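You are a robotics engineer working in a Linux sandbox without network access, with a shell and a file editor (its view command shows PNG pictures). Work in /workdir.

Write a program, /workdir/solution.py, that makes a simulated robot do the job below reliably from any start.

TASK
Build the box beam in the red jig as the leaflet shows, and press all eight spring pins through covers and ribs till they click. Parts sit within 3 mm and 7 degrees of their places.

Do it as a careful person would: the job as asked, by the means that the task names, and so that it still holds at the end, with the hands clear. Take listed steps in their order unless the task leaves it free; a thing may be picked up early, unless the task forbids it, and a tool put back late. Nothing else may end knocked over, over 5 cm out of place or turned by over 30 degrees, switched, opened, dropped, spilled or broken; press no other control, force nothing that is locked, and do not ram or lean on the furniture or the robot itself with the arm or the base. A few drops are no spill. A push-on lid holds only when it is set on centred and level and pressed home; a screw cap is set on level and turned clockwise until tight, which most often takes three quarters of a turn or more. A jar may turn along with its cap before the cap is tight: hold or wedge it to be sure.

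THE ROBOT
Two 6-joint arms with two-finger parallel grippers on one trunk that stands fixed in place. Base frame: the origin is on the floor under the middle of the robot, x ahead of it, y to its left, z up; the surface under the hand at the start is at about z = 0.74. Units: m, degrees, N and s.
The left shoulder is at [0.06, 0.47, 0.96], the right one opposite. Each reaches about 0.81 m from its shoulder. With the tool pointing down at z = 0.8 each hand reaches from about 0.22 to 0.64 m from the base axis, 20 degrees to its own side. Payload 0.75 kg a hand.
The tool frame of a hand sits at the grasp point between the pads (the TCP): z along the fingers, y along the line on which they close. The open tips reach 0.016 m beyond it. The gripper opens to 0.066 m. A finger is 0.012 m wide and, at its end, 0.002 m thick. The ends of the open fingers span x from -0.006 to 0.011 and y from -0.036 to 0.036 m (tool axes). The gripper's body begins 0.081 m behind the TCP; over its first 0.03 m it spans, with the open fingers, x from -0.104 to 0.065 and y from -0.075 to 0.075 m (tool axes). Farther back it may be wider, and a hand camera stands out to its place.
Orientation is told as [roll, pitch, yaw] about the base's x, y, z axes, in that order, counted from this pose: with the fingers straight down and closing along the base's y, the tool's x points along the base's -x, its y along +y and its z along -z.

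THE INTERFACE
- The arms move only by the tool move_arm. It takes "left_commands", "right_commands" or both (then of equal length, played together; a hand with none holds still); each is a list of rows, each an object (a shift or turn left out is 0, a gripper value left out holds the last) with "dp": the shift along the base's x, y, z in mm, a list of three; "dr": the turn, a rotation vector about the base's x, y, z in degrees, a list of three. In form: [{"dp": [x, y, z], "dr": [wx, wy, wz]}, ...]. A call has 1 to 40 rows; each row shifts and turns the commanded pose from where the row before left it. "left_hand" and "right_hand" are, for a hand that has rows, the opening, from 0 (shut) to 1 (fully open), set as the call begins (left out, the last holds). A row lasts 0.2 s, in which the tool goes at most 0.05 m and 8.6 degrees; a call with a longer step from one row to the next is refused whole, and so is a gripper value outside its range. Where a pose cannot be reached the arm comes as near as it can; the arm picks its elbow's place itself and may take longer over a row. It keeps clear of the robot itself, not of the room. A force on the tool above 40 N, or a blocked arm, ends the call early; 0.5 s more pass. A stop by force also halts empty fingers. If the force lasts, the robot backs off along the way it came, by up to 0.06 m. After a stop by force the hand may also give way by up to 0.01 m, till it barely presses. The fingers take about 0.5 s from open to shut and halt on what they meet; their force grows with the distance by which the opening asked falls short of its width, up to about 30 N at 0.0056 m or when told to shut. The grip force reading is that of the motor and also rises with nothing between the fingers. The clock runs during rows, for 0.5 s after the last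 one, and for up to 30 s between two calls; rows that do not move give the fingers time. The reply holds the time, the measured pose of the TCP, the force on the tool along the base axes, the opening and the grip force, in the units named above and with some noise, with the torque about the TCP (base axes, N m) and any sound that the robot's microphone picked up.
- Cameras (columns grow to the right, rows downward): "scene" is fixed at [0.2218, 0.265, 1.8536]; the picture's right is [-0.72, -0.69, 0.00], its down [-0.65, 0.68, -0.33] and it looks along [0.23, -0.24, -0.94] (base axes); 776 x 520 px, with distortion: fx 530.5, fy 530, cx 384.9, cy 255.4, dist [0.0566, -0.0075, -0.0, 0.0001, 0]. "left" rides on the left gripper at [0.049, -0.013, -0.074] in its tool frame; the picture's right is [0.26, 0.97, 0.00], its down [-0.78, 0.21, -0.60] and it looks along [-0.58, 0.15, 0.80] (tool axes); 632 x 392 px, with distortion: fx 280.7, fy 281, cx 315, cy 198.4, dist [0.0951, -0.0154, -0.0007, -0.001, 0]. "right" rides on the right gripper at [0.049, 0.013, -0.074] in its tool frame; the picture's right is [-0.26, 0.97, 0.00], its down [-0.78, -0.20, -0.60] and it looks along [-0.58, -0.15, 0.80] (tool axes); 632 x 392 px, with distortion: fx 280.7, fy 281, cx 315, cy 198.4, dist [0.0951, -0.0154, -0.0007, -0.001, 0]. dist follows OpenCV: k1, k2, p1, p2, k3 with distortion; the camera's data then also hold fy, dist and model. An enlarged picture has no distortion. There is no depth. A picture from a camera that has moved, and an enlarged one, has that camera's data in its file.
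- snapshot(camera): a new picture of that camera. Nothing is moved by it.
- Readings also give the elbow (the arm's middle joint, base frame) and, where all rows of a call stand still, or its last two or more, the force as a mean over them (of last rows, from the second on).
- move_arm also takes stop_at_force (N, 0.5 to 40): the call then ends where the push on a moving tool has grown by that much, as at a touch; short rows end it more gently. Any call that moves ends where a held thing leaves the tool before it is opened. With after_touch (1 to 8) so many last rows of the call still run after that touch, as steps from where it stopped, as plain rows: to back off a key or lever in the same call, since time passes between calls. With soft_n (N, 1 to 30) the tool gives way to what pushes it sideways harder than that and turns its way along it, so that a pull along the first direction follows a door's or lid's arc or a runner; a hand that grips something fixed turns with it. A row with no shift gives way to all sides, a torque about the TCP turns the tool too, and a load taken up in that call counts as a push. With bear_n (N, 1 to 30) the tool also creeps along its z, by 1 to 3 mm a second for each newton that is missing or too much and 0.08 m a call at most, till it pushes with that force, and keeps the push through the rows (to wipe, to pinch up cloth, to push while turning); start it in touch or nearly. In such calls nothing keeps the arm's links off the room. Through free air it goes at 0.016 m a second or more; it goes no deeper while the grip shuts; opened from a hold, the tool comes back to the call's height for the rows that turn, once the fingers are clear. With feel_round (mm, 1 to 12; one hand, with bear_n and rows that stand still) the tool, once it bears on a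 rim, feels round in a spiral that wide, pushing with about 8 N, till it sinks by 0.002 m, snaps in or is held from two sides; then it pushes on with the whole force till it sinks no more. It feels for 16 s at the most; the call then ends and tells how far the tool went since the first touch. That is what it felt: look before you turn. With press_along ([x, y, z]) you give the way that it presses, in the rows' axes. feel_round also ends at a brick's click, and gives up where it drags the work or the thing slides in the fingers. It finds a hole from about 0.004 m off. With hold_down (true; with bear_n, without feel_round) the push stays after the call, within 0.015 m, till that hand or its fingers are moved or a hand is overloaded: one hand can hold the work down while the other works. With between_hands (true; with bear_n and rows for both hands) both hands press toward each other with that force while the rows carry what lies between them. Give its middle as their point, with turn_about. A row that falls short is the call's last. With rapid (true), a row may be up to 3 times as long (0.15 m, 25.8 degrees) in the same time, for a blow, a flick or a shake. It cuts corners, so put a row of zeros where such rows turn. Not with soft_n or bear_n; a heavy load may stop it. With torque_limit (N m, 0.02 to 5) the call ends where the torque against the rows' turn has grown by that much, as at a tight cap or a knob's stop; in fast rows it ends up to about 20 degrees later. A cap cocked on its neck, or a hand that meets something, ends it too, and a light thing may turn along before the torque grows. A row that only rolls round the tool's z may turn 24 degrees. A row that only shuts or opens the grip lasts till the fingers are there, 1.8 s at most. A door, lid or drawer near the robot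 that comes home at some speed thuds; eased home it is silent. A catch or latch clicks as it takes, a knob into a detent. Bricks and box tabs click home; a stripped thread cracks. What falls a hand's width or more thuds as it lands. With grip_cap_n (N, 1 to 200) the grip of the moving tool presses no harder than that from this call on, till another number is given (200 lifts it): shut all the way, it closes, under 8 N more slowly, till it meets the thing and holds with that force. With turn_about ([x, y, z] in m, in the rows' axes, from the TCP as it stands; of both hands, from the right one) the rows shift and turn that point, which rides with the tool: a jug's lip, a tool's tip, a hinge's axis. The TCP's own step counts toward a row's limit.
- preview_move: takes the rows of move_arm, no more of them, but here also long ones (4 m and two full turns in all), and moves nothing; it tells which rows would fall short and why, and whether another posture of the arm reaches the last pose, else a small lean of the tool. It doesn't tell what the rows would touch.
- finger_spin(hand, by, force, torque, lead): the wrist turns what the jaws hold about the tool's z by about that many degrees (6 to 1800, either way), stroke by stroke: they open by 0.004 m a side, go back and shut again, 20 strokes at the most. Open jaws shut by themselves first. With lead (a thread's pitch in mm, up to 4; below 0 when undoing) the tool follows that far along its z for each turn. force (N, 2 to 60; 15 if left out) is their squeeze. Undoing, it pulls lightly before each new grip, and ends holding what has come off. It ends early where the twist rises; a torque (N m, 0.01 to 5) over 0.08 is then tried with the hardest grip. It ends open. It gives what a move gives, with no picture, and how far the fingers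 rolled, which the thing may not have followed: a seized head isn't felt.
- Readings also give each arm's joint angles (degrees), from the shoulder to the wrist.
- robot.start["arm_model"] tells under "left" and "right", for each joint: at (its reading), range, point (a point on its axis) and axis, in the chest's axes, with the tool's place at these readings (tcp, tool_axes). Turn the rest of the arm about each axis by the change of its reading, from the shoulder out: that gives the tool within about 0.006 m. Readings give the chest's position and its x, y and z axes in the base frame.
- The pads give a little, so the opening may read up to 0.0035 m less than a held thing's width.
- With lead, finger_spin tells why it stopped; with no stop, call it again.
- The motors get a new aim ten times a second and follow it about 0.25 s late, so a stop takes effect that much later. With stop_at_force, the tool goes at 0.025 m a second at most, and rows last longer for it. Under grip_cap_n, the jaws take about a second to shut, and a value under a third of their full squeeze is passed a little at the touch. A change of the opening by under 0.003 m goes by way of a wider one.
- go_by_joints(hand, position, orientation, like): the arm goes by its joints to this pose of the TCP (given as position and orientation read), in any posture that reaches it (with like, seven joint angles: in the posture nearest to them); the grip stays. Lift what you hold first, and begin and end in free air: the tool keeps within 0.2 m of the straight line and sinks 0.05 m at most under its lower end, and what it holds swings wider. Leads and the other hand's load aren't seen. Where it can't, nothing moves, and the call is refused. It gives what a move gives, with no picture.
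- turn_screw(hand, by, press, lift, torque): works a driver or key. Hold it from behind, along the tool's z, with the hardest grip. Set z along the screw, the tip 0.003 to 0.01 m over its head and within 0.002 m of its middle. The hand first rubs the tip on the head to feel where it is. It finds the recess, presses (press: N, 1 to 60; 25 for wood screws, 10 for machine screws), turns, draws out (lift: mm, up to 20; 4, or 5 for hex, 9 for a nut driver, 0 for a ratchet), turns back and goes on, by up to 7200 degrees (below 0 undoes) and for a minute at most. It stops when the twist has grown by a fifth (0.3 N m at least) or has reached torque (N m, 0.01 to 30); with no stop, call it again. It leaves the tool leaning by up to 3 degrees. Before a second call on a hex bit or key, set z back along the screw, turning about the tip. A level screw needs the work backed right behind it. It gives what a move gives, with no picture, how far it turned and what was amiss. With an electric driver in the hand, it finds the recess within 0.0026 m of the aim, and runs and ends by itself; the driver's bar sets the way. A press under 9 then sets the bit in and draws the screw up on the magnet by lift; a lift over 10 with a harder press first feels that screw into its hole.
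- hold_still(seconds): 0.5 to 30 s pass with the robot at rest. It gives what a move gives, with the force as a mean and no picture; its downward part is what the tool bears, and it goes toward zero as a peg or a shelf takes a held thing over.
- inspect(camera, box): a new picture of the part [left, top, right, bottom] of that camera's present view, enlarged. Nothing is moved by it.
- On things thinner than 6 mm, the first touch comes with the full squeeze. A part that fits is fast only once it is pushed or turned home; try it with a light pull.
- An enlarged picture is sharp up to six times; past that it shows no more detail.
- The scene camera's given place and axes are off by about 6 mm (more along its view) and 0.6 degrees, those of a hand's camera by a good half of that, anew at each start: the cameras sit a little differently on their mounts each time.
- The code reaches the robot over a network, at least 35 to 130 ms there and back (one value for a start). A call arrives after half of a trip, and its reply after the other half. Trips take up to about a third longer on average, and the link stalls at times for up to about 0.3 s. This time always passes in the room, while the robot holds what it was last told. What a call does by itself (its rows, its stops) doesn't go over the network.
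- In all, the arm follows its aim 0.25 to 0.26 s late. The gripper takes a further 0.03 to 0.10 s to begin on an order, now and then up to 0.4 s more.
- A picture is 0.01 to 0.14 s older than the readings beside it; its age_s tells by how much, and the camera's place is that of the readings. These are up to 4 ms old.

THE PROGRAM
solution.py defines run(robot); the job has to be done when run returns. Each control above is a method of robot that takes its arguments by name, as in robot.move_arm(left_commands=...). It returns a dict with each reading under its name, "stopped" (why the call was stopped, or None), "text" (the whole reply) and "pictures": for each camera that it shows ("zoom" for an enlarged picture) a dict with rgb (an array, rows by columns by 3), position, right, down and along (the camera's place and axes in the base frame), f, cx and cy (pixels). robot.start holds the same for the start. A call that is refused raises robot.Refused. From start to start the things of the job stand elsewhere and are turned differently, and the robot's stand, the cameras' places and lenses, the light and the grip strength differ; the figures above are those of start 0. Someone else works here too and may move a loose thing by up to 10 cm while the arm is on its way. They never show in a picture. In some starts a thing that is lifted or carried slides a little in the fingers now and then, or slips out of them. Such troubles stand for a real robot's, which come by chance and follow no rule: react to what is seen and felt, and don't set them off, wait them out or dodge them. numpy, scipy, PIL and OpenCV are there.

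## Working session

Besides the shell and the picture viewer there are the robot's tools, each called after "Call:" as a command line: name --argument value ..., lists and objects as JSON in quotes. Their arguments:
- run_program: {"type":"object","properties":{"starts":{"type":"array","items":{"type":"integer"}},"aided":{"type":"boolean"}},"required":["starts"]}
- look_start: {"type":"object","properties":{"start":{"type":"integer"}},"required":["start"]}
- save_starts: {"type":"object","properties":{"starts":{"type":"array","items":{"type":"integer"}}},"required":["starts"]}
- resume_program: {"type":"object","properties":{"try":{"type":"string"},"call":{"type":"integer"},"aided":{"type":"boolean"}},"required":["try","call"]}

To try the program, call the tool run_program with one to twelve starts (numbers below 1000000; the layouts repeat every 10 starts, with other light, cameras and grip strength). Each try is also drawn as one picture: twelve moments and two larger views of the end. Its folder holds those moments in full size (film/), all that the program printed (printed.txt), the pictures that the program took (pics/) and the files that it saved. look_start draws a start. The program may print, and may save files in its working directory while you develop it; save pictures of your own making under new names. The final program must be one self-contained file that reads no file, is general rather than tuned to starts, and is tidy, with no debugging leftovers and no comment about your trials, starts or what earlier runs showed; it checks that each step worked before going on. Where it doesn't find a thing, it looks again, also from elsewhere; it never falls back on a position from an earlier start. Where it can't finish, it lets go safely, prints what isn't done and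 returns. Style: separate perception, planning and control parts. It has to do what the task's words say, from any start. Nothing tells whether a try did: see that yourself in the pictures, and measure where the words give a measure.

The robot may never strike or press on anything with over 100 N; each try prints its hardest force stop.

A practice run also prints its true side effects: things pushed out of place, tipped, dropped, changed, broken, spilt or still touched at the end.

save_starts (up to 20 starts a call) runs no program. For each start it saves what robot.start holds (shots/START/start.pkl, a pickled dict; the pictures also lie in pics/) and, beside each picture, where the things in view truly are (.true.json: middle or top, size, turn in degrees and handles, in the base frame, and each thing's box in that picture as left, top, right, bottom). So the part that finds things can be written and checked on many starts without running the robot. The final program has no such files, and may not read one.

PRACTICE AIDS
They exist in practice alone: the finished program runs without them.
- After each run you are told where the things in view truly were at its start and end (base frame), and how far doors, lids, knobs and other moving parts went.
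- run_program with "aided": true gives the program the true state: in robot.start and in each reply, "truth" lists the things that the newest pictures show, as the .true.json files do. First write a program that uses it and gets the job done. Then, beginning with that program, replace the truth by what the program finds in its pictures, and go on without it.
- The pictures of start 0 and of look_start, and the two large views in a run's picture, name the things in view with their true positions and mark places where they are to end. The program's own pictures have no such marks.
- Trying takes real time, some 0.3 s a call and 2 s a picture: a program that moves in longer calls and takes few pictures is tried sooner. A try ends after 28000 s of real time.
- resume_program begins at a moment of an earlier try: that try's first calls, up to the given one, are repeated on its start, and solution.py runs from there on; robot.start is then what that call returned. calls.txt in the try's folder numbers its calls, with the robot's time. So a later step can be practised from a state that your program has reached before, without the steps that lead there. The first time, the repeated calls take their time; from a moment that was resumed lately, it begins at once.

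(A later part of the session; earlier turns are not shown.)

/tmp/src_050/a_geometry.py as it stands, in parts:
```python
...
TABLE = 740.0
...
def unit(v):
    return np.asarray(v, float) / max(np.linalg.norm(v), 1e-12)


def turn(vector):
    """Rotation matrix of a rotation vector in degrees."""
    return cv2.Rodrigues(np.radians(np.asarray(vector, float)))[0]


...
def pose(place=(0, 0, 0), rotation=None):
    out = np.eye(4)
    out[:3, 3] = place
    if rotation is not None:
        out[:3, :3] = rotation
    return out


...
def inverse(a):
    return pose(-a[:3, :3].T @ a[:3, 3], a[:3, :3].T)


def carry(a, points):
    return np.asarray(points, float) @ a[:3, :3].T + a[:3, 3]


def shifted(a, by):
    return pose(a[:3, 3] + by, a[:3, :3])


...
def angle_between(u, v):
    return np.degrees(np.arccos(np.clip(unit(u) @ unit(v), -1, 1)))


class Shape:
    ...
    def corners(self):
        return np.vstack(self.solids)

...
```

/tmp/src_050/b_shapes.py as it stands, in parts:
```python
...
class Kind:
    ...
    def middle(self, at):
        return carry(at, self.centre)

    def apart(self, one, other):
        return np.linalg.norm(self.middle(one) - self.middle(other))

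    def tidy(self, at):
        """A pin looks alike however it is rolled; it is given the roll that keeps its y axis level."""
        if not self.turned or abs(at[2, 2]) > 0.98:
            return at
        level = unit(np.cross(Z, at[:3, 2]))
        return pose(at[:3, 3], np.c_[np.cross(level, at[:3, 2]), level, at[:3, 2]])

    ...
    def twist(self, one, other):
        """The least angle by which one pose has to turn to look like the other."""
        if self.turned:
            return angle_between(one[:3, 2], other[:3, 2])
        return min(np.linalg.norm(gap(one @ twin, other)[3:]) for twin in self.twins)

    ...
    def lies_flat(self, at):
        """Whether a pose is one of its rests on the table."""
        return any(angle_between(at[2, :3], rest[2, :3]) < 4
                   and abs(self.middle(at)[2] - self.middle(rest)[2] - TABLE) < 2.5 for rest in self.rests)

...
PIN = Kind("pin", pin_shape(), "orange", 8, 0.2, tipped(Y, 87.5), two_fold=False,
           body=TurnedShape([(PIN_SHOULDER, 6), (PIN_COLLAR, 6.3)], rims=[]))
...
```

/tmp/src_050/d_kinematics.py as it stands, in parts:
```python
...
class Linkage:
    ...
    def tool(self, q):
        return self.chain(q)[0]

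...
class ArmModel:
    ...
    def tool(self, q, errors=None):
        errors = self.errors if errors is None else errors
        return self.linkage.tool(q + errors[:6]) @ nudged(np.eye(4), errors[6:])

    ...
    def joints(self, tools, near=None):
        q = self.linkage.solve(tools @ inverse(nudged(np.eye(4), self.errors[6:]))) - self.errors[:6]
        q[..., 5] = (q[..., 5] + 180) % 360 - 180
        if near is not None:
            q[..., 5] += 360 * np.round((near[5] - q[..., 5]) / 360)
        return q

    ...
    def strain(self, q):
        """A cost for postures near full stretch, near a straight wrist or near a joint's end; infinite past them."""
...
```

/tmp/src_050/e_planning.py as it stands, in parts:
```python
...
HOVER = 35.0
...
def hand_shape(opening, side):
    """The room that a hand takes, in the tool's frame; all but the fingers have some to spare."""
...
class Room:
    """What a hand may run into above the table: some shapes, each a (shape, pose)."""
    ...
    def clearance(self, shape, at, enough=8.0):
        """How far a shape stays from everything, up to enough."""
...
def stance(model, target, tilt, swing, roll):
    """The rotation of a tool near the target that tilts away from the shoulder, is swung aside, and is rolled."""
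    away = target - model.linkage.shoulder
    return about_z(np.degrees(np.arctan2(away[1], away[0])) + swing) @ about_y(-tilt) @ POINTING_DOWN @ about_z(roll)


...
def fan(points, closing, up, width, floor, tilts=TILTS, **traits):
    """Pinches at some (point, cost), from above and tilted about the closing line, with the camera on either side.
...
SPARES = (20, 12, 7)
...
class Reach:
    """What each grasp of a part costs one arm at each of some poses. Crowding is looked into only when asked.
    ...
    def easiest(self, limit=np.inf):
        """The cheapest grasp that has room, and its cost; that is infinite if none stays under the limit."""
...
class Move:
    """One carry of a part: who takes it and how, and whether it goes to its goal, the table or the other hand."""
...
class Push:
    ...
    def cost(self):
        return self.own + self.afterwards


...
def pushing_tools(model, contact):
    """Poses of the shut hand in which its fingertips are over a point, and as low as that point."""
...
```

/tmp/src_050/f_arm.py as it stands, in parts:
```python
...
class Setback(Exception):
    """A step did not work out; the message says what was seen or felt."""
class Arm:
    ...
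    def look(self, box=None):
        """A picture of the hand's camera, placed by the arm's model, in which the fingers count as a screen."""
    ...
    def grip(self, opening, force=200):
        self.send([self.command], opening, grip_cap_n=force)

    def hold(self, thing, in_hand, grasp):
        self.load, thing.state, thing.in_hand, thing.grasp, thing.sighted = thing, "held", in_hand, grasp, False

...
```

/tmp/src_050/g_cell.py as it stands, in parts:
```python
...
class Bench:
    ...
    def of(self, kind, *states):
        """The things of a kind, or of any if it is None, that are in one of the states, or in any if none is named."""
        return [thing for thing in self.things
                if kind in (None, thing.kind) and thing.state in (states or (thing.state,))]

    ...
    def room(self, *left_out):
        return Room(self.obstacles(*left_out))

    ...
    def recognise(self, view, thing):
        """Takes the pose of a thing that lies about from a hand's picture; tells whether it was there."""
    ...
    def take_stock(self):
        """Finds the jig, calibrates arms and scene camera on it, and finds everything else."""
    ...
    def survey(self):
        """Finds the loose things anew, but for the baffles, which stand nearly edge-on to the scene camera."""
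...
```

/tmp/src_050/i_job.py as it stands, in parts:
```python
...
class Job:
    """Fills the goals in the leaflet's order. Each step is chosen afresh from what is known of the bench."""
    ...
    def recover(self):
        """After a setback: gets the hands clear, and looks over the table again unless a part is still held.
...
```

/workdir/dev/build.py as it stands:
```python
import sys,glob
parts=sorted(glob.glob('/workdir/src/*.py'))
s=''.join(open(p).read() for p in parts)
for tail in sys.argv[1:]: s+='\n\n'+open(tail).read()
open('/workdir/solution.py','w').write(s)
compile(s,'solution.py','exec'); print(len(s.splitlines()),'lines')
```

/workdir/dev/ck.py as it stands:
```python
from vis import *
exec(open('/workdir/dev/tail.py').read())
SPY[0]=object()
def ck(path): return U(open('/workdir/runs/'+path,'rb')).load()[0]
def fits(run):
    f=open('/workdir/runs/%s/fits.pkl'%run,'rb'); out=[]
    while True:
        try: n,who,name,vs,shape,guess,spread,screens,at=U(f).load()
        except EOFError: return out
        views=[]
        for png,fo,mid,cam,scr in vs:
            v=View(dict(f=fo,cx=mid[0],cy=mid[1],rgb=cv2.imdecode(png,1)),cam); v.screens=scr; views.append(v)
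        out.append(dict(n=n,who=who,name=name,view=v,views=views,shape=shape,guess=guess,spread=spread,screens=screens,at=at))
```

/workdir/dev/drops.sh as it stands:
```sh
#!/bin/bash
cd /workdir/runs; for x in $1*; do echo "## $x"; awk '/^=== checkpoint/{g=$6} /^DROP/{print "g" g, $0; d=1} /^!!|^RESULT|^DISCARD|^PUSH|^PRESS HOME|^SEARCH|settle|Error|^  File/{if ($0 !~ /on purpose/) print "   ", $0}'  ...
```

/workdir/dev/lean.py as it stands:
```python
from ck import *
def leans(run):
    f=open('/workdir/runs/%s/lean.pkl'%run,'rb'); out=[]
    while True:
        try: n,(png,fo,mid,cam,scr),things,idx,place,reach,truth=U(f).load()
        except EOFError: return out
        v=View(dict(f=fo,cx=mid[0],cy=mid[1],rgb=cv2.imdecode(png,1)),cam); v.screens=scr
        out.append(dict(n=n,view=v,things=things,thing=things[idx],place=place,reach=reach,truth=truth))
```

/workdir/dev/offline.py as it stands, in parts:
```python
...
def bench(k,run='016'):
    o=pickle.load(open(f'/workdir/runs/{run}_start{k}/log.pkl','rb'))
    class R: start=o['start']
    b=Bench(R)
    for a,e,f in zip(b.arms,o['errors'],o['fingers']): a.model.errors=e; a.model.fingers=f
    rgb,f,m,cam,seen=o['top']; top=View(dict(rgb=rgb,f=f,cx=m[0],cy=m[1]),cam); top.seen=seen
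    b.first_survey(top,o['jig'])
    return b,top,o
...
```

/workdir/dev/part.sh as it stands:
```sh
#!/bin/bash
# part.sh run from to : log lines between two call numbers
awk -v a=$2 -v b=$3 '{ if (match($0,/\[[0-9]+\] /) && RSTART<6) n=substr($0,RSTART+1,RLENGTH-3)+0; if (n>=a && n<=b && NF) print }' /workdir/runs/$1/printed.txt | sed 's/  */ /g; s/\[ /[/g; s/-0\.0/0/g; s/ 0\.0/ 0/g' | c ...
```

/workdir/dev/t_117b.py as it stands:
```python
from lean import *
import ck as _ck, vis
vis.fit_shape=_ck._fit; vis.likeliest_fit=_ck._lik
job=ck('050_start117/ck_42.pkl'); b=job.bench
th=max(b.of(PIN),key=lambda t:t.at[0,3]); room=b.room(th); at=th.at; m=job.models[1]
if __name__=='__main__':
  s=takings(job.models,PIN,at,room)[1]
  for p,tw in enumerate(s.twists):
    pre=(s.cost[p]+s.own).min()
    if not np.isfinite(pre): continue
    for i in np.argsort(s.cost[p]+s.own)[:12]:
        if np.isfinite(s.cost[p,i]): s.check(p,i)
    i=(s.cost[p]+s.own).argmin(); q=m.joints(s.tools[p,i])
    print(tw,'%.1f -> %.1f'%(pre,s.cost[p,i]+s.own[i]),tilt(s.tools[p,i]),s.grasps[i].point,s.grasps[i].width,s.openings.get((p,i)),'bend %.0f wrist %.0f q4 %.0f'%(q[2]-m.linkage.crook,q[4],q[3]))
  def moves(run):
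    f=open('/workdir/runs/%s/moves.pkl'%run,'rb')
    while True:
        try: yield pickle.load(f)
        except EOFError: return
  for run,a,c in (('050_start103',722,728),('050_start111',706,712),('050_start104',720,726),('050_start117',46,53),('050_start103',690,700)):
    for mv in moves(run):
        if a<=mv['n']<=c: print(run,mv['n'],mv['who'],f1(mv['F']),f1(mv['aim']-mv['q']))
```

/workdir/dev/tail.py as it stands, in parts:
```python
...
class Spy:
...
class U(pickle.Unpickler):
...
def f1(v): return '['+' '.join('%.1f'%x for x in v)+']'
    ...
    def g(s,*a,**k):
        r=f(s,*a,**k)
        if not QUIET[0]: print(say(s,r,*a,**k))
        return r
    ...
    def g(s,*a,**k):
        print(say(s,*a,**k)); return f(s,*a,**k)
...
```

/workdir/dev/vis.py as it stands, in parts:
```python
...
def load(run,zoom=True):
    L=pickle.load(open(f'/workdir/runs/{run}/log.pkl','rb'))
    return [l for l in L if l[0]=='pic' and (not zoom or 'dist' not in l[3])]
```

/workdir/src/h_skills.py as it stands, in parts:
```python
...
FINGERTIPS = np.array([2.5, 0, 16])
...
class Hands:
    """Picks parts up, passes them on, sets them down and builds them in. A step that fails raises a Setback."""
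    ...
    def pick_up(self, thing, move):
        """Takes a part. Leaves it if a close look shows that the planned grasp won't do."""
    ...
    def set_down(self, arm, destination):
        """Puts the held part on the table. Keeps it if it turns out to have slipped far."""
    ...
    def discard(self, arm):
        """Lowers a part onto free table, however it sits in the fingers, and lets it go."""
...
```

```bash
cd /workdir && cat > dev/t_117c.py <<'EOF'
from t_117b import *
contact,way=np.array([792.3,-428.9,740.0]),np.array([-19.2,-10.8,0])
own=Room([(PIN.shape,at)]); hand=hand_shape(0,'right')
for h in (1.5,5,8,10):
    tools=pushing_tools(m,contact+h*Z)
    keys=[(tilt,swing,roll) for tilt in (0, 12, 22, 30, 37, 43, 49, 55) for swing in range(-60, 61, 15) if tilt or not swing for roll in range(-150, 151, 30)]
    costs = sum(m.strain(m.joints(pose(by) @ tools)) for by in (-8 * unit(way), way, HOVER * Z)) / 3
    n1=np.isfinite(costs).sum()
    costs[(tools[:, 2, :3] @ hand.corners().T).min(1) + tools[:, 2, 3] < TABLE] = np.inf
    print(h,n1,np.isfinite(costs).sum())
    for k in np.argsort(costs)[:14]:
        if np.isfinite(costs[k]):
            back=next((bk for bk in range(2,45,2) if all(own.clearance(hand, shifted(shifted(tools[k],-bk*unit(way)), rise * Z), 2) > 1.2 for rise in (0, 8, 20))),99)
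            q=m.joints(shifted(tools[k],-back*unit(way)))
            print('   ',keys[k],'%.1f'%costs[k],back,'bend %.0f wrist %.0f'%(q[2]-m.linkage.crook,q[4]))
EOF
cd dev && python3 t_117c.py; cd ..; dev/part.sh 041_start57 40 75 | grep -v 'seen_pl' | head -24
```

```text
1.5 0 0
5 0 0
8 0 0
10 1 0
 [46] resting_fit 0.71/0.60 n501 d [-1.1 0.5 0.2 -0.1 -0.4 0.1] TRUE[4.8 -0.3 -0.5]
 [47] glide [-1.8 -0.4 0.1 0 0.3 0.1]
 [48] step h4 [-0.2 -0.8 3.4] rot 0.8
 [49] step h0 [-0.3 -1.5 -0.8] rot 1.1
 [50] grip 0 -> 53.9 force 29.1
 [51] glide [1.1 3.3 4.8 0.4 -0.3 -0.1]
 [52] hold #0 0.66/0.59 0.67/0.59 d [0.2 -0.2 0.2 -0.3 -0.6 0] TRUE[4.8 -0.4 -0.3]
BUILD IN channel [0. 0. 0.] by right t25H bend 34
 [54] hold #0 0.73/0.62 0.73/0.62 d [0.1 0 0.1 -0.1 -0.2 -0.1] TRUE[5.6 -0.5 -0.2]
 [55] glide [-3.5 -0.7 -7.2 -0.6 0.7 0.1]
 [56] step h20 [0.7 0.6 21.1] rot 0.6
 [57] step h16 [-0.5 -1.4 12.8] rot 0.7
 [58] hold #0 0.72/0.63 0.72/0.63 d [0.0 0 0 0 -0.1 0] TRUE[5.1 -0.1 -0.1]
 [59] step h10 [-0.4 -1.4 12.0] rot 0.7
 [60] step h0 [0.4 0.9 -0.1] rot 0.9
 [61] grip 66.0 -> 66.2 force 0.1
 [62] glide [1.0 1.3 2.8 0.3 -0.2 0.1]
 [65] look_at [560. -90. 773.] from [-126. 21. 127.]
 [65] set #0 0.66/0.57 0.66/0.57 d [0.2 0.3 -0.4 0 0 0] TRUE[5.6 -0.1 -0.4]
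=== checkpoint call 65 (goal 1) t=186 cpu=11
PICK rib [437. 301. 759.] by left t15H o38 w18 sk[0 0] cost 0.4 final False
 [69] resting_fit 0.73/0.71 n163 d [-2.8 0.5 -0.3 0.2 -0.1 0.8] TRUE[3.7 -1.0 -0.4]
 [69] resting_fit 0.59/0.29 n136 d [-4.7 0.7 0 0.2 -0.1 0.8] TRUE[1.8 -0.6 -0.1]
 [69] resting_fit 0.50/0.27 n129 d [-4.7 0.7 0 0.2 0 0.7] TRUE[1.8 -0.6 -0.1]
```

```bash
cd /workdir && cat > dev/t_117c.py <<'EOF'
from t_117b import *
print(m.linkage.limits.T, m.errors[:6], m.linkage.crook)
for x in (770,780,790,800,810,820):
  for h in (1.5,8,12):
    s=''
    for tilt in (37,43,49,55):
        R=stance(m,np.array([x,-429,740.]),tilt,0,0); t=pose(np.array([x,-429,740.+h])-16*R[:,2],R); q=m.joints(t)
        s+=' | t%d q1 %.1f bend %.0f wrist %.0f'%(tilt,q[1],q[2]-m.linkage.crook,q[4])
    print(x,h,s)
EOF
cd dev && python3 t_117c.py; python3 -c "
import pickle;s=pickle.load(open('/workdir/shots/0/start.pkl','rb'));print(s['arm_model']['right']['range'])"
```

```text
[[-173.   -103.6    17.22 -173.   -103.   -173.  ]
 [ 173.     69.6   176.    173.    124.    173.  ]] [ 0.78  0.16 -0.15 -2.16 -1.62 -4.37] 11.224553794416378
770 1.5  | t37 q1 68.2 bend 30 wrist 35 | t43 q1 64.8 bend 40 wrist 22 | t49 q1 63.2 bend 47 wrist 11 | t55 q1 62.8 bend 52 wrist 3
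770 8  | t37 q1 67.3 bend 31 wrist 35 | t43 q1 64.0 bend 41 wrist 23 | t49 q1 62.3 bend 48 wrist 11 | t55 q1 61.9 bend 53 wrist 3
770 12  | t37 q1 66.9 bend 31 wrist 36 | t43 q1 63.5 bend 41 wrist 23 | t49 q1 61.8 bend 48 wrist 12 | t55 q1 61.3 bend 53 wrist 2
780 1.5  | t37 q1 72.2 bend 22 wrist 39 | t43 q1 67.6 bend 35 wrist 25 | t49 q1 65.5 bend 42 wrist 13 | t55 q1 64.8 bend 48 wrist 3
780 8  | t37 q1 71.3 bend 23 wrist 39 | t43 q1 66.8 bend 35 wrist 26 | t49 q1 64.6 bend 43 wrist 14 | t55 q1 63.9 bend 48 wrist 3
780 12  | t37 q1 70.8 bend 23 wrist 40 | t43 q1 66.3 bend 35 wrist 26 | t49 q1 64.1 bend 43 wrist 14 | t55 q1 63.3 bend 49 wrist 3
790 1.5  | t37 q1 79.5 bend 7 wrist 47 | t43 q1 71.0 bend 27 wrist 29 | t49 q1 68.1 bend 37 wrist 16 | t55 q1 67.0 bend 43 wrist 5
790 8  | t37 q1 78.2 bend 9 wrist 47 | t43 q1 70.1 bend 28 wrist 29 | t49 q1 67.2 bend 37 wrist 17 | t55 q1 66.1 bend 44 wrist 6
790 12  | t37 q1 77.5 bend 9 wrist 47 | t43 q1 69.6 bend 28 wrist 30 | t49 q1 66.7 bend 38 wrist 17 | t55 q1 65.5 bend 44 wrist 6
800 1.5  | t37 q1 82.9 bend 0 wrist 50 | t43 q1 75.7 bend 18 wrist 34 | t49 q1 71.2 bend 30 wrist 20 | t55 q1 69.5 bend 38 wrist 8
800 8  | t37 q1 82.3 bend 0 wrist 51 | t43 q1 74.7 bend 19 wrist 34 | t49 q1 70.3 bend 31 wrist 20 | t55 q1 68.6 bend 38 wrist 9
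800 12  | t37 q1 82.0 bend 0 wrist 51 | t43 q1 74.1 bend 19 wrist 34 | t49 q1 69.7 bend 31 wrist 20 | t55 q1 68.0 bend 39 wrist 9
810 1.5  | t37 q1 82.9 bend 0 wrist 50 | t43 q1 84.3 bend 0 wrist 43 | t49 q1 75.2 bend 22 wrist 24 | t55 q1 72.5 bend 31 wrist 12
810 8  | t37 q1 82.3 bend 0 wrist 51 | t43 q1 83.7 bend 0 wrist 44 | t49 q1 74.2 bend 23 wrist 24 | t55 q1 71.5 bend 32 wrist 12
810 12  | t37 q1 81.9 bend 0 wrist 51 | t43 q1 83.3 bend 0 wrist 44 | t49 q1 73.6 bend 23 wrist 25 | t55 q1 70.9 bend 32 wrist 12
820 1.5  | t37 q1 82.8 bend 0 wrist 50 | t43 q1 84.2 bend 0 wrist 43 | t49 q1 82.4 bend 7 wrist 32 | t55 q1 76.3 bend 23 wrist 16
820 8  | t37 q1 82.2 bend 0 wrist 51 | t43 q1 83.6 bend 0 wrist 44 | t49 q1 80.8 bend 9 wrist 31 | t55 q1 75.2 bend 24 wrist 16
820 12  | t37 q1 81.9 bend 0 wrist 51 | t43 q1 83.3 bend 0 wrist 44 | t49 q1 79.9 bend 10 wrist 31 | t55 q1 74.5 bend 25 wrist 16
[[-175.0, 175.0], [-104.0, 70.0], [0.0, 0.0], [2.0, 178.0], [-175.0, 175.0], [-105.0, 126.0], [-175.0, 175.0]]
```

```bash
cd /workdir && cat > dev/t6.py <<'EOF'
KEEP[0]=True
def forced(job,th,want):
    best=None; grasps=fan([((0,0,want[2]),0)],Y,-X,12,5.4,twist=58)
    grasps=[g for g in grasps if th.at[2,:3]@g.tool[:3,2]<-0.35]
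    tw=sorted({(a*want[0],c*want[1]) for a in (1,-1) for c in (1,-1)})
    for model in job.models:
        s=Reach(model,PIN,grasps,[th.at],job.bench.room(th),SPARES,twists=tw)
        s.cost[s.tools[...,2,2]<-np.cos(np.radians(44))]=np.inf
        i,c=s.easiest(25)
        if np.isfinite(c) and (best is None or c<best.cost): best=Move(c,s,i,None)
    return best
LOG=[]
def close_on(self,arm,thing,grasp,any_hold=False):
    opening,in_hand=arm.opening,inverse(arm.tool)@thing.at
    arm.grip(0,2.5); LOG.append(round(arm.width,1))
    if arm.width>15:
        arm.grip(0,2.5); LOG.append(round(arm.width,1))
    if not 10.3<arm.width<15:
        arm.grip(opening); raise Setback('stall')
    arm.grip(0); LOG.append(round(arm.width,1))
    closing, pinched = in_hand[:3, :3] @ grasp.tool[:3, 1], carry(in_hand, grasp.point)
    square = turn(unit(np.cross(closing, Y)) * angle_between(closing, Y))
    arm.hold(thing, pose(pinched * [1, 0, 1], square) @ shifted(in_hand, -pinched), grasp)
Hands.close_on=close_on
def run(robot):
    SPY[0]=spy=Spy(robot); start=int(os.getcwd().split('start')[-1])
    try:
        job=Job(spy); b=job.bench; b.take_stock(); QUIET[0]=False; b.search=lambda:None
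        wants=[(48,0,20),(36,14,23),(36,0,20),(36,0,29),(48,0,32),(36,14,20)]
        k=(start//10)%2
        pins=sorted(b.of(PIN),key=lambda t:-t.at[0,3])
        for th in (pins*8):
            if spy.n>260: break
            if th.state!='loose' or not PIN.lies_flat(th.at) or b.room(th).clearance(PIN.shape,th.at,15)<15 or th.at[0,3]<300: continue
            for j in range(6):
                want=wants[(k+j)%6]; m=forced(job,th,want)
                if m: break
            else: continue
            k+=1; was=th.at; arm=b.arms[m.side=='right']; n0=spy.n; LOG.clear()
            try:
                for _ in range(2):
                    job.hands.pick_up(th,m); was0=th.haunts[0] if th.haunts else was
                    if arm.load: break
                    m=forced(job,th,want)
                    if not m: break
                if not arm.load: continue
                print('TRIAL',want,n0,f1(PIN.middle(was)),tilt(arm.tool),'cost %.1f'%m.cost,'OK',LOG,'pinched',f1(carry(inverse(th.in_hand),FINGERTIPS-6*Z)))
                d=PIN.tidy(shifted(th.at,-HOVER*Z)); d=shifted(d,(TABLE-carry(d,PIN.shape.corners())[:,2].min())*Z)
                if PIN.middle(d)[0]>740: d=shifted(d,[-50,30,0])
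                d=d@inverse(PIN.tidy(th.at))@th.at
                for _ in range(2):
                    if arm.load: job.hands.set_down(arm,d)
                th.at=PIN.tidy(th.at)
                b.recognise(arm.look(),th)
            except Setback as e:
                for _ in range(3):
                    try:
                        job.at_hand=None; job.recover()
                        if arm.load: job.hands.discard(arm); b.survey()
                        break
                    except Setback: pass
                print('TRIAL',want,n0,f1(PIN.middle(was)),'FAIL',str(e)[:70],LOG,th.state,'moved %.0f turned %.0f'%(PIN.apart(th.at,was),PIN.twist(th.at,was)))
    except Exception: traceback.print_exc(file=sys.stdout)
    finally: print('\n'*3000)
EOF
python3 dev/build.py dev/tail.py dev/t6.py
```

```text
3218 lines
```

Call:
run_program --starts '[247,257,267,277]' --aided true

```text
start 247: the program ran to its end; ended at 509 s after 269 calls; force stops 0; side effects: none; picture: runs/052_start247/film.png
truly, at the start (base frame, m): notched channel middle [0.375, -0.029, 0.763], turned -98.0 degrees; flanged rib middle [0.527, 0.137, 0.759], turned 7.0 degrees; flanged rib middle [0.565, 0.305, 0.759], turned -76.0 degrees; flanged rib middle [0.511, 0.253, 0.759], turned -78.0 degrees; flanged rib middle [0.431, 0.302, 0.759], turned -103.0 degrees; baffle plate middle [0.595, 0.23, 0.779], turned -90.0 degrees; baffle plate middle [0.595, 0.19, 0.779], turned -90.0 degrees; baffle plate middle [0.595, 0.15, 0.779], turned -90.0 degrees; hat cover middle [0.382, -0.383, 0.748], turned -84.0 degrees; hat cover middle [0.457, -0.34, 0.748], turned -86.0 degrees; spring pin middle [0.366, -0.258, 0.746], turned 22.0 degrees; spring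 pin middle [0.479, -0.065, 0.749], turned -92.0 degrees; spring pin middle [0.319, -0.203, 0.746], turned 7.0 degrees; spring pin middle [0.529, -0.278, 0.746], turned -114.0 degrees; spring pin middle [0.627, -0.214, 0.748], turned -85.0 degrees; spring pin middle [0.78, -0.43, 0.746], turned 29.0 degrees
truly, at the end (base frame, m): notched channel middle [0.375, -0.029, 0.763], turned -98.0 degrees; flanged rib middle [0.527, 0.137, 0.759], turned 7.0 degrees; flanged rib middle [0.565, 0.305, 0.759], turned -76.0 degrees; flanged rib middle [0.511, 0.253, 0.759], turned -78.0 degrees; flanged rib middle [0.431, 0.302, 0.759], turned -103.0 degrees; baffle plate middle [0.595, 0.23, 0.779], turned -90.0 degrees; baffle plate middle [0.595, 0.19, 0.779], turned -90.0 degrees; baffle plate middle [0.595, 0.15, 0.779], turned -90.0 degrees; hat cover middle [0.382, -0.383, 0.748], turned -84.0 degrees; hat cover middle [0.457, -0.34, 0.748], turned -86.0 degrees; spring pin middle [0.368, -0.258, 0.746], turned 92.0 degrees; spring pin middle [0.479, -0.065, 0.749], turned -92.0 degrees; spring pin middle [0.306, -0.204, 0.746], turned 72.0 degrees; spring pin middle [0.529, -0.278, 0.746], turned -114.0 degrees; spring pin middle [0.627, -0.214, 0.748], turned -85.0 degrees; spring pin middle [0.689, -0.36, 0.746], turned 61.0 degrees

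start 257: the program ran to its end; ended at 559 s after 268 calls; force stops 0; side effects: none; picture: runs/052_start257/film.png
truly, at the start (base frame, m): notched channel middle [0.375, -0.029, 0.763], turned -98.0 degrees; flanged rib middle [0.527, 0.137, 0.759], turned 7.0 degrees; flanged rib middle [0.565, 0.305, 0.759], turned -76.0 degrees; flanged rib middle [0.511, 0.253, 0.759], turned -78.0 degrees; flanged rib middle [0.431, 0.302, 0.759], turned -103.0 degrees; baffle plate middle [0.595, 0.23, 0.779], turned -90.0 degrees; baffle plate middle [0.595, 0.19, 0.779], turned -90.0 degrees; baffle plate middle [0.595, 0.15, 0.779], turned -90.0 degrees; hat cover middle [0.382, -0.383, 0.748], turned -84.0 degrees; hat cover middle [0.457, -0.34, 0.748], turned -86.0 degrees; spring pin middle [0.366, -0.258, 0.746], turned 22.0 degrees; spring pin middle [0.479, -0.065, 0.749], turned -92.0 degrees; spring pin middle [0.319, -0.203, 0.746], turned 7.0 degrees; spring pin middle [0.529, -0.278, 0.746], turned -114.0 degrees; spring pin middle [0.627, -0.214, 0.748], turned -85.0 degrees; spring pin middle [0.78, -0.43, 0.746], turned 29.0 degrees
truly, at the end (base frame, m): notched channel middle [0.368, 0.07, 0.763], turned -98.0 degrees; flanged rib middle [0.527, 0.137, 0.759], turned 7.0 degrees; flanged rib middle [0.565, 0.305, 0.759], turned -76.0 degrees; flanged rib middle [0.511, 0.253, 0.759], turned -78.0 degrees; flanged rib middle [0.431, 0.302, 0.759], turned -103.0 degrees; baffle plate middle [0.595, 0.23, 0.779], turned -90.0 degrees; baffle plate middle [0.595, 0.19, 0.779], turned -90.0 degrees; baffle plate middle [0.595, 0.15, 0.779], turned -90.0 degrees; hat cover middle [0.382, -0.383, 0.748], turned -84.0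 degrees; hat cover middle [0.457, -0.34, 0.748], turned -86.0 degrees; spring pin middle [0.37, -0.243, 0.746], turned -117.0 degrees; spring pin middle [0.479, -0.065, 0.749], turned -92.0 degrees; spring pin middle [0.313, -0.201, 0.746], turned 9.0 degrees; spring pin middle [0.529, -0.278, 0.746], turned -114.0 degrees; spring pin middle [0.627, -0.214, 0.748], turned -85.0 degrees; spring pin middle [0.78, -0.43, 0.746], turned 29.0 degrees

start 267: the program ran to its end; ended at 527 s after 266 calls; force stops 0; side effects: none; picture: runs/052_start267/film.png
truly, at the start (base frame, m): notched channel middle [0.375, -0.029, 0.763], turned -98.0 degrees; flanged rib middle [0.527, 0.137, 0.759], turned 7.0 degrees; flanged rib middle [0.565, 0.305, 0.759], turned -76.0 degrees; flanged rib middle [0.511, 0.253, 0.759], turned -78.0 degrees; flanged rib middle [0.431, 0.302, 0.759], turned -103.0 degrees; baffle plate middle [0.595, 0.23, 0.779], turned -90.0 degrees; baffle plate middle [0.595, 0.19, 0.779], turned -90.0 degrees; baffle plate middle [0.595, 0.15, 0.779], turned -90.0 degrees; hat cover middle [0.382, -0.383, 0.748], turned -84.0 degrees; hat cover middle [0.457, -0.34, 0.748], turned -86.0 degrees; spring pin middle [0.366, -0.258, 0.746], turned 22.0 degrees; spring pin middle [0.479, -0.065, 0.749], turned -92.0 degrees; spring pin middle [0.319, -0.203, 0.746], turned 7.0 degrees; spring pin middle [0.529, -0.278, 0.746], turned -114.0 degrees; spring pin middle [0.627, -0.214, 0.748], turned -85.0 degrees; spring pin middle [0.78, -0.43, 0.746], turned 29.0 degrees
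truly, at the end (base frame, m): notched channel middle [0.375, -0.029, 0.763], turned -98.0 degrees; flanged rib middle [0.527, 0.137, 0.759], turned 7.0 degrees; flanged rib middle [0.565, 0.305, 0.759], turned -76.0 degrees; flanged rib middle [0.511, 0.253, 0.759], turned -78.0 degrees; flanged rib middle [0.431, 0.302, 0.759], turned -103.0 degrees; baffle plate middle [0.595, 0.23, 0.779], turned -90.0 degrees; baffle plate middle [0.595, 0.19, 0.779], turned -90.0 degrees; baffle plate middle [0.595, 0.15, 0.779], turned -90.0 degrees; hat cover middle [0.382, -0.383, 0.748], turned -84.0 degrees; hat cover middle [0.457, -0.34, 0.748], turned -86.0 degrees; spring pin middle [0.364, -0.252, 0.746], turned 93.0 degrees; spring pin middle [0.479, -0.065, 0.749], turned -92.0 degrees; spring pin middle [0.307, -0.199, 0.746], turned 70.0 degrees; spring pin middle [0.529, -0.278, 0.746], turned -114.0 degrees; spring pin middle [0.627, -0.214, 0.748], turned -85.0 degrees; spring pin middle [0.697, -0.367, 0.746], turned -57.0 degrees

start 277: the program ran to its end; ended at 570 s after 273 calls; force stops 0; side effects: none; picture: runs/052_start277/film.png
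truly, at the start (base frame, m): notched channel middle [0.375, -0.029, 0.763], turned -98.0 degrees; flanged rib middle [0.527, 0.137, 0.759], turned 7.0 degrees; flanged rib middle [0.565, 0.305, 0.759], turned -76.0 degrees; flanged rib middle [0.511, 0.253, 0.759], turned -78.0 degrees; flanged rib middle [0.431, 0.302, 0.759], turned -103.0 degrees; baffle plate middle [0.595, 0.23, 0.779], turned -90.0 degrees; baffle plate middle [0.595, 0.19, 0.779], turned -90.0 degrees; baffle plate middle [0.595, 0.15, 0.779], turned -90.0 degrees; hat cover middle [0.382, -0.383, 0.748], turned -84.0 degrees; hat cover middle [0.457, -0.34, 0.748], turned -86.0 degrees; spring pin middle [0.366, -0.258, 0.746], turned 22.0 degrees; spring pin middle [0.479, -0.065, 0.749], turned -92.0 degrees; spring pin middle [0.319, -0.203, 0.746], turned 7.0 degrees; spring pin middle [0.529, -0.278, 0.746], turned -114.0 degrees; spring pin middle [0.627, -0.214, 0.748], turned -85.0 degrees; spring pin middle [0.78, -0.43, 0.746], turned 29.0 degrees
truly, at the end (base frame, m): notched channel middle [0.375, -0.029, 0.763], turned -98.0 degrees; flanged rib middle [0.527, 0.137, 0.759], turned 7.0 degrees; flanged rib middle [0.565, 0.305, 0.759], turned -76.0 degrees; flanged rib middle [0.511, 0.253, 0.759], turned -78.0 degrees; flanged rib middle [0.431, 0.302, 0.759], turned -103.0 degrees; baffle plate middle [0.595, 0.23, 0.779], turned -90.0 degrees; baffle plate middle [0.595, 0.19, 0.779], turned -90.0 degrees; baffle plate middle [0.595, 0.15, 0.779], turned -90.0 degrees; hat cover middle [0.382, -0.383, 0.748], turned -84.0 degrees; hat cover middle [0.457, -0.34, 0.748], turned -86.0 degrees; spring pin middle [0.354, -0.257, 0.746], turned 92.0 degrees; spring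 pin middle [0.479, -0.065, 0.749], turned -92.0 degrees; spring pin middle [0.328, -0.197, 0.746], turned 13.0 degrees; spring pin middle [0.627, -0.214, 0.748], turned -85.0 degrees; spring pin middle [0.689, -0.363, 0.746], turned 42.0 degrees; spring pin middle [0.466, -0.146, 0.746], turned -152.0 degrees
```

```bash
cd /workdir; for s in runs/052*; do echo "## $s"; grep -E "^TRIAL|Error|^  File|thud" $s/printed.txt | sed 's/  */ /g; s/np.float64//g' | cut -c1-200; done
```

```text
## runs/052_start247
TRIAL (48, 0, 20) 46 [785.7 -429.9 746.5] t51L cost 7.6 OK [11.7, 10.8] pinched [-1.9 0.0 16.6]
TRIAL (36, 14, 23) 64 [712.2 -306.0 746.5] t45L cost 6.4 OK [11.4, 10.5] pinched [-5.8 -0.1 27.0]
TRIAL (36, 0, 20) 84 [456.2 -152.8 746.5] t45L cost 3.2 OK [11.9, 10.9] pinched [-2.3 0.0 15.2]
TRIAL (36, 0, 29) 101 [370.6 -257.9 746.5] t45L cost 3.5 OK [11.7, 10.6] pinched [-2.8 0.3 22.8]
TRIAL (48, 0, 32) 119 [323.7 -205.0 746.5] t55L cost 5.1 OK [13.7, 12.8] pinched [-1.3 0.7 38.0]
TRIAL (36, 14, 20) 138 [738.8 -398.7 746.3] t48L cost 5.3 OK [12.9, 10.5] pinched [-3.0 -0.4 16.1]
TRIAL (36, 14, 23) 158 [713.2 -306.5 746.2] t46L cost 6.0 OK [13.4, 12.0] pinched [-5.5 0.0 31.1]
TRIAL (36, 14, 23) 178 [455.5 -154.5 746.3] t47L cost 5.1 OK [13.5, 10.2] pinched [-3.1 -0.3 18.3]
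TRIAL (36, 0, 20) 197 [371.3 -258.5 746.0] t49L cost 4.6 OK [11.8, 10.7] pinched [-1.5 0.2 23.8]
TRIAL (36, 0, 29) 214 [319.0 -201.5 746.2] t47L cost 3.2 OK [13.8, 12.5] pinched [-1.3 0.0 36.5]
TRIAL (48, 0, 32) 231 [692.7 -366.3 746.3] t45L cost 6.8 OK [13.7, 12.8] pinched [-2.7 0.8 29.9]
TRIAL (36, 14, 20) 249 [719.4 -303.7 746.2] t49L cost 5.7 OK [11.2, 10.3] pinched [-5.3 -0.0 25.9]
## runs/052_start257
TRIAL (36, 14, 23) 43 [717.7 -305.3 746.5] t46L cost 5.6 OK [12.7, 10.8] pinched [-8.5 -0.4 28.4]
TRIAL (36, 0, 20) 63 [457.2 -154.4 746.5] t45L cost 3.2 OK [11.3, 10.8] pinched [-2.4 -0.2 16.5]
TRIAL (36, 0, 29) 80 [372.7 -259.5 746.5] t46L cost 3.5 OK [11.8, 10.8] pinched [-4.0 0.9 19.3]
TRIAL (48, 0, 32) 98 [324.7 -205.2 746.5] t56L cost 5.1 OK [14.1, 12.7] pinched [-1.6 1.0 37.8]
TRIAL (36, 14, 20) 117 [719.2 -304.6 746.2] t47L cost 5.9 OK [11.5, 10.9] pinched [-4.2 -0.1 27.1]
TRIAL (48, 0, 20) 137 [458.7 -150.3 746.2] t45L cost 7.2 OK [11.7, 11.0] pinched [-2.1 -0.3 15.3]
TRIAL (36, 14, 23) 155 [372.1 -258.0 745.9] FAIL the right arm's move ended early: stopped in row 7 (right hand): the h [11.7, 11.2] loose moved 13 turned 44
TRIAL (36, 0, 20) 175 [319.3 -203.7 746.5] t45L cost 3.4 OK [11.7, 10.8] pinched [-2.5 -0.2 11.9]
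TRIAL (36, 0, 29) 193 [730.1 -303.4 746.5] t46L cost 5.4 OK [13.4, 12.7] pinched [-3.1 -1.1 40.7]
TRIAL (48, 0, 32) 211 [462.8 -145.6 746.5] t45L cost 6.0 OK [13.4, 12.6] pinched [-3.3 -0.3 28.3]
TRIAL (36, 14, 20) 229 [370.7 -244.9 746.5] t47L cost 5.1 OK [11.5, 10.9] pinched [-4.2 -0.2 16.6]
TRIAL (48, 0, 20) 249 [316.3 -201.7 746.1] FAIL stall [27.3, 27.3] loose moved 2 turned 0
## runs/052_start267
TRIAL (48, 0, 20) 45 [787.4 -428.8 746.5] t51L cost 7.9 OK [11.4, 10.6] pinched [-3.4 -0.4 15.1]
TRIAL (48, 0, 20) 45 [787.4 -428.8 746.5] FAIL the right arm's move ended early: stopped in row 13 (right hand): the [11.4, 10.6] loose moved 45 turned 47
TRIAL (36, 14, 23) 73 [713.6 -305.8 746.5] FAIL stall [19.5, 16.2] loose moved 3 turned 16
TRIAL (36, 0, 20) 98 [456.7 -154.6 746.5] t45L cost 3.2 OK [11.2, 10.7] pinched [-1.8 -0.2 14.8]
TRIAL (36, 0, 29) 116 [372.1 -258.6 746.5] t45L cost 3.5 OK [11.6, 10.5] pinched [-2.5 0.2 23.8]
TRIAL (48, 0, 32) 134 [324.8 -204.3 746.5] t55L cost 5.1 OK [14.6, 12.8] pinched [-1.3 1.6 39.0]
TRIAL (36, 14, 20) 153 [749.9 -404.0 746.5] t53L cost 5.4 OK [13.9, 10.5] pinched [-3.6 -0.2 15.2]
TRIAL (36, 14, 23) 175 [457.9 -151.1 746.6] t47L cost 5.1 OK [11.6, 10.6] pinched [-3.5 -0.3 18.2]
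TRIAL (36, 0, 20) 194 [370.7 -258.3 746.2] t45L cost 3.7 OK [14.2, 10.6] pinched [-1.9 0.2 24.4]
TRIAL (36, 0, 29) 211 [319.2 -198.6 746.4] t48L cost 3.2 OK [13.5, 12.2] pinched [-0.5 0.9 35.3]
TRIAL (48, 0, 32) 228 [715.9 -307.2 745.8] t45L cost 7.8 OK [14.5, 12.8] pinched [-1.4 -0.9 40.5]
TRIAL (36, 14, 20) 246 [460.7 -146.1 746.5] t46L cost 5.1 OK [11.5, 10.4] pinched [-4.4 -0.3 15.3]
## runs/052_start277
TRIAL (36, 14, 23) 44 [784.6 -428.7 746.5] t53L cost 7.5 OK [11.6, 10.7] pinched [-4.6 -0.1 18.8]
TRIAL (36, 0, 29) 67 [456.6 -155.6 746.5] t45L cost 3.5 OK [13.6, 12.7] pinched [-3.9 -0.3 25.1]
TRIAL (48, 0, 32) 84 [371.4 -259.0 746.5] t45L cost 5.7 OK [13.8, 12.3] pinched [-3.2 -0.3 27.1]
TRIAL (36, 14, 20) 102 [324.5 -205.2 746.5] t46L cost 5.4 OK [14.7, 10.4] pinched [-5.0 -0.6 21.8]
TRIAL (36, 14, 23) 123 [739.4 -391.1 746.2] t48L cost 8.0 OK [11.2, 10.7] pinched [-9.3 0.4 17.0]
TRIAL (36, 14, 23) 144 [712.8 -307.2 746.0] t47L cost 5.6 OK [14.4, 10.8] pinched [-7.6 -0.5 27.8]
TRIAL (36, 0, 20) 163 [464.4 -155.8 746.0] t46L cost 3.6 OK [11.2, 10.5] pinched [-1.9 -0.3 15.6]
TRIAL (36, 0, 29) 180 [363.5 -260.3 745.9] t55L cost 4.3 OK [13.6, 12.6] pinched [-0.9 0.9 36.5]
TRIAL (48, 0, 32) 198 [326.5 -205.7 746.4] t47L cost 6.1 OK [13.7, 13.1] pinched [-3.2 -1.4 39.3]
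TRIAL (48, 0, 20) 216 [690.8 -359.8 746.0] t46L cost 7.0 OK [11.2, 10.6] pinched [-2.1 -0.3 16.1]
TRIAL (36, 14, 23) 234 [718.0 -307.3 746.4] t47L cost 5.7 OK [12.5, 11.7] pinched [-6.3 -0.5 32.9]
TRIAL (36, 14, 23) 254 [468.4 -151.7 746.5] t47L cost 5.1 OK [14.1, 10.2] pinched [-6.0 0.6 13.6]
```

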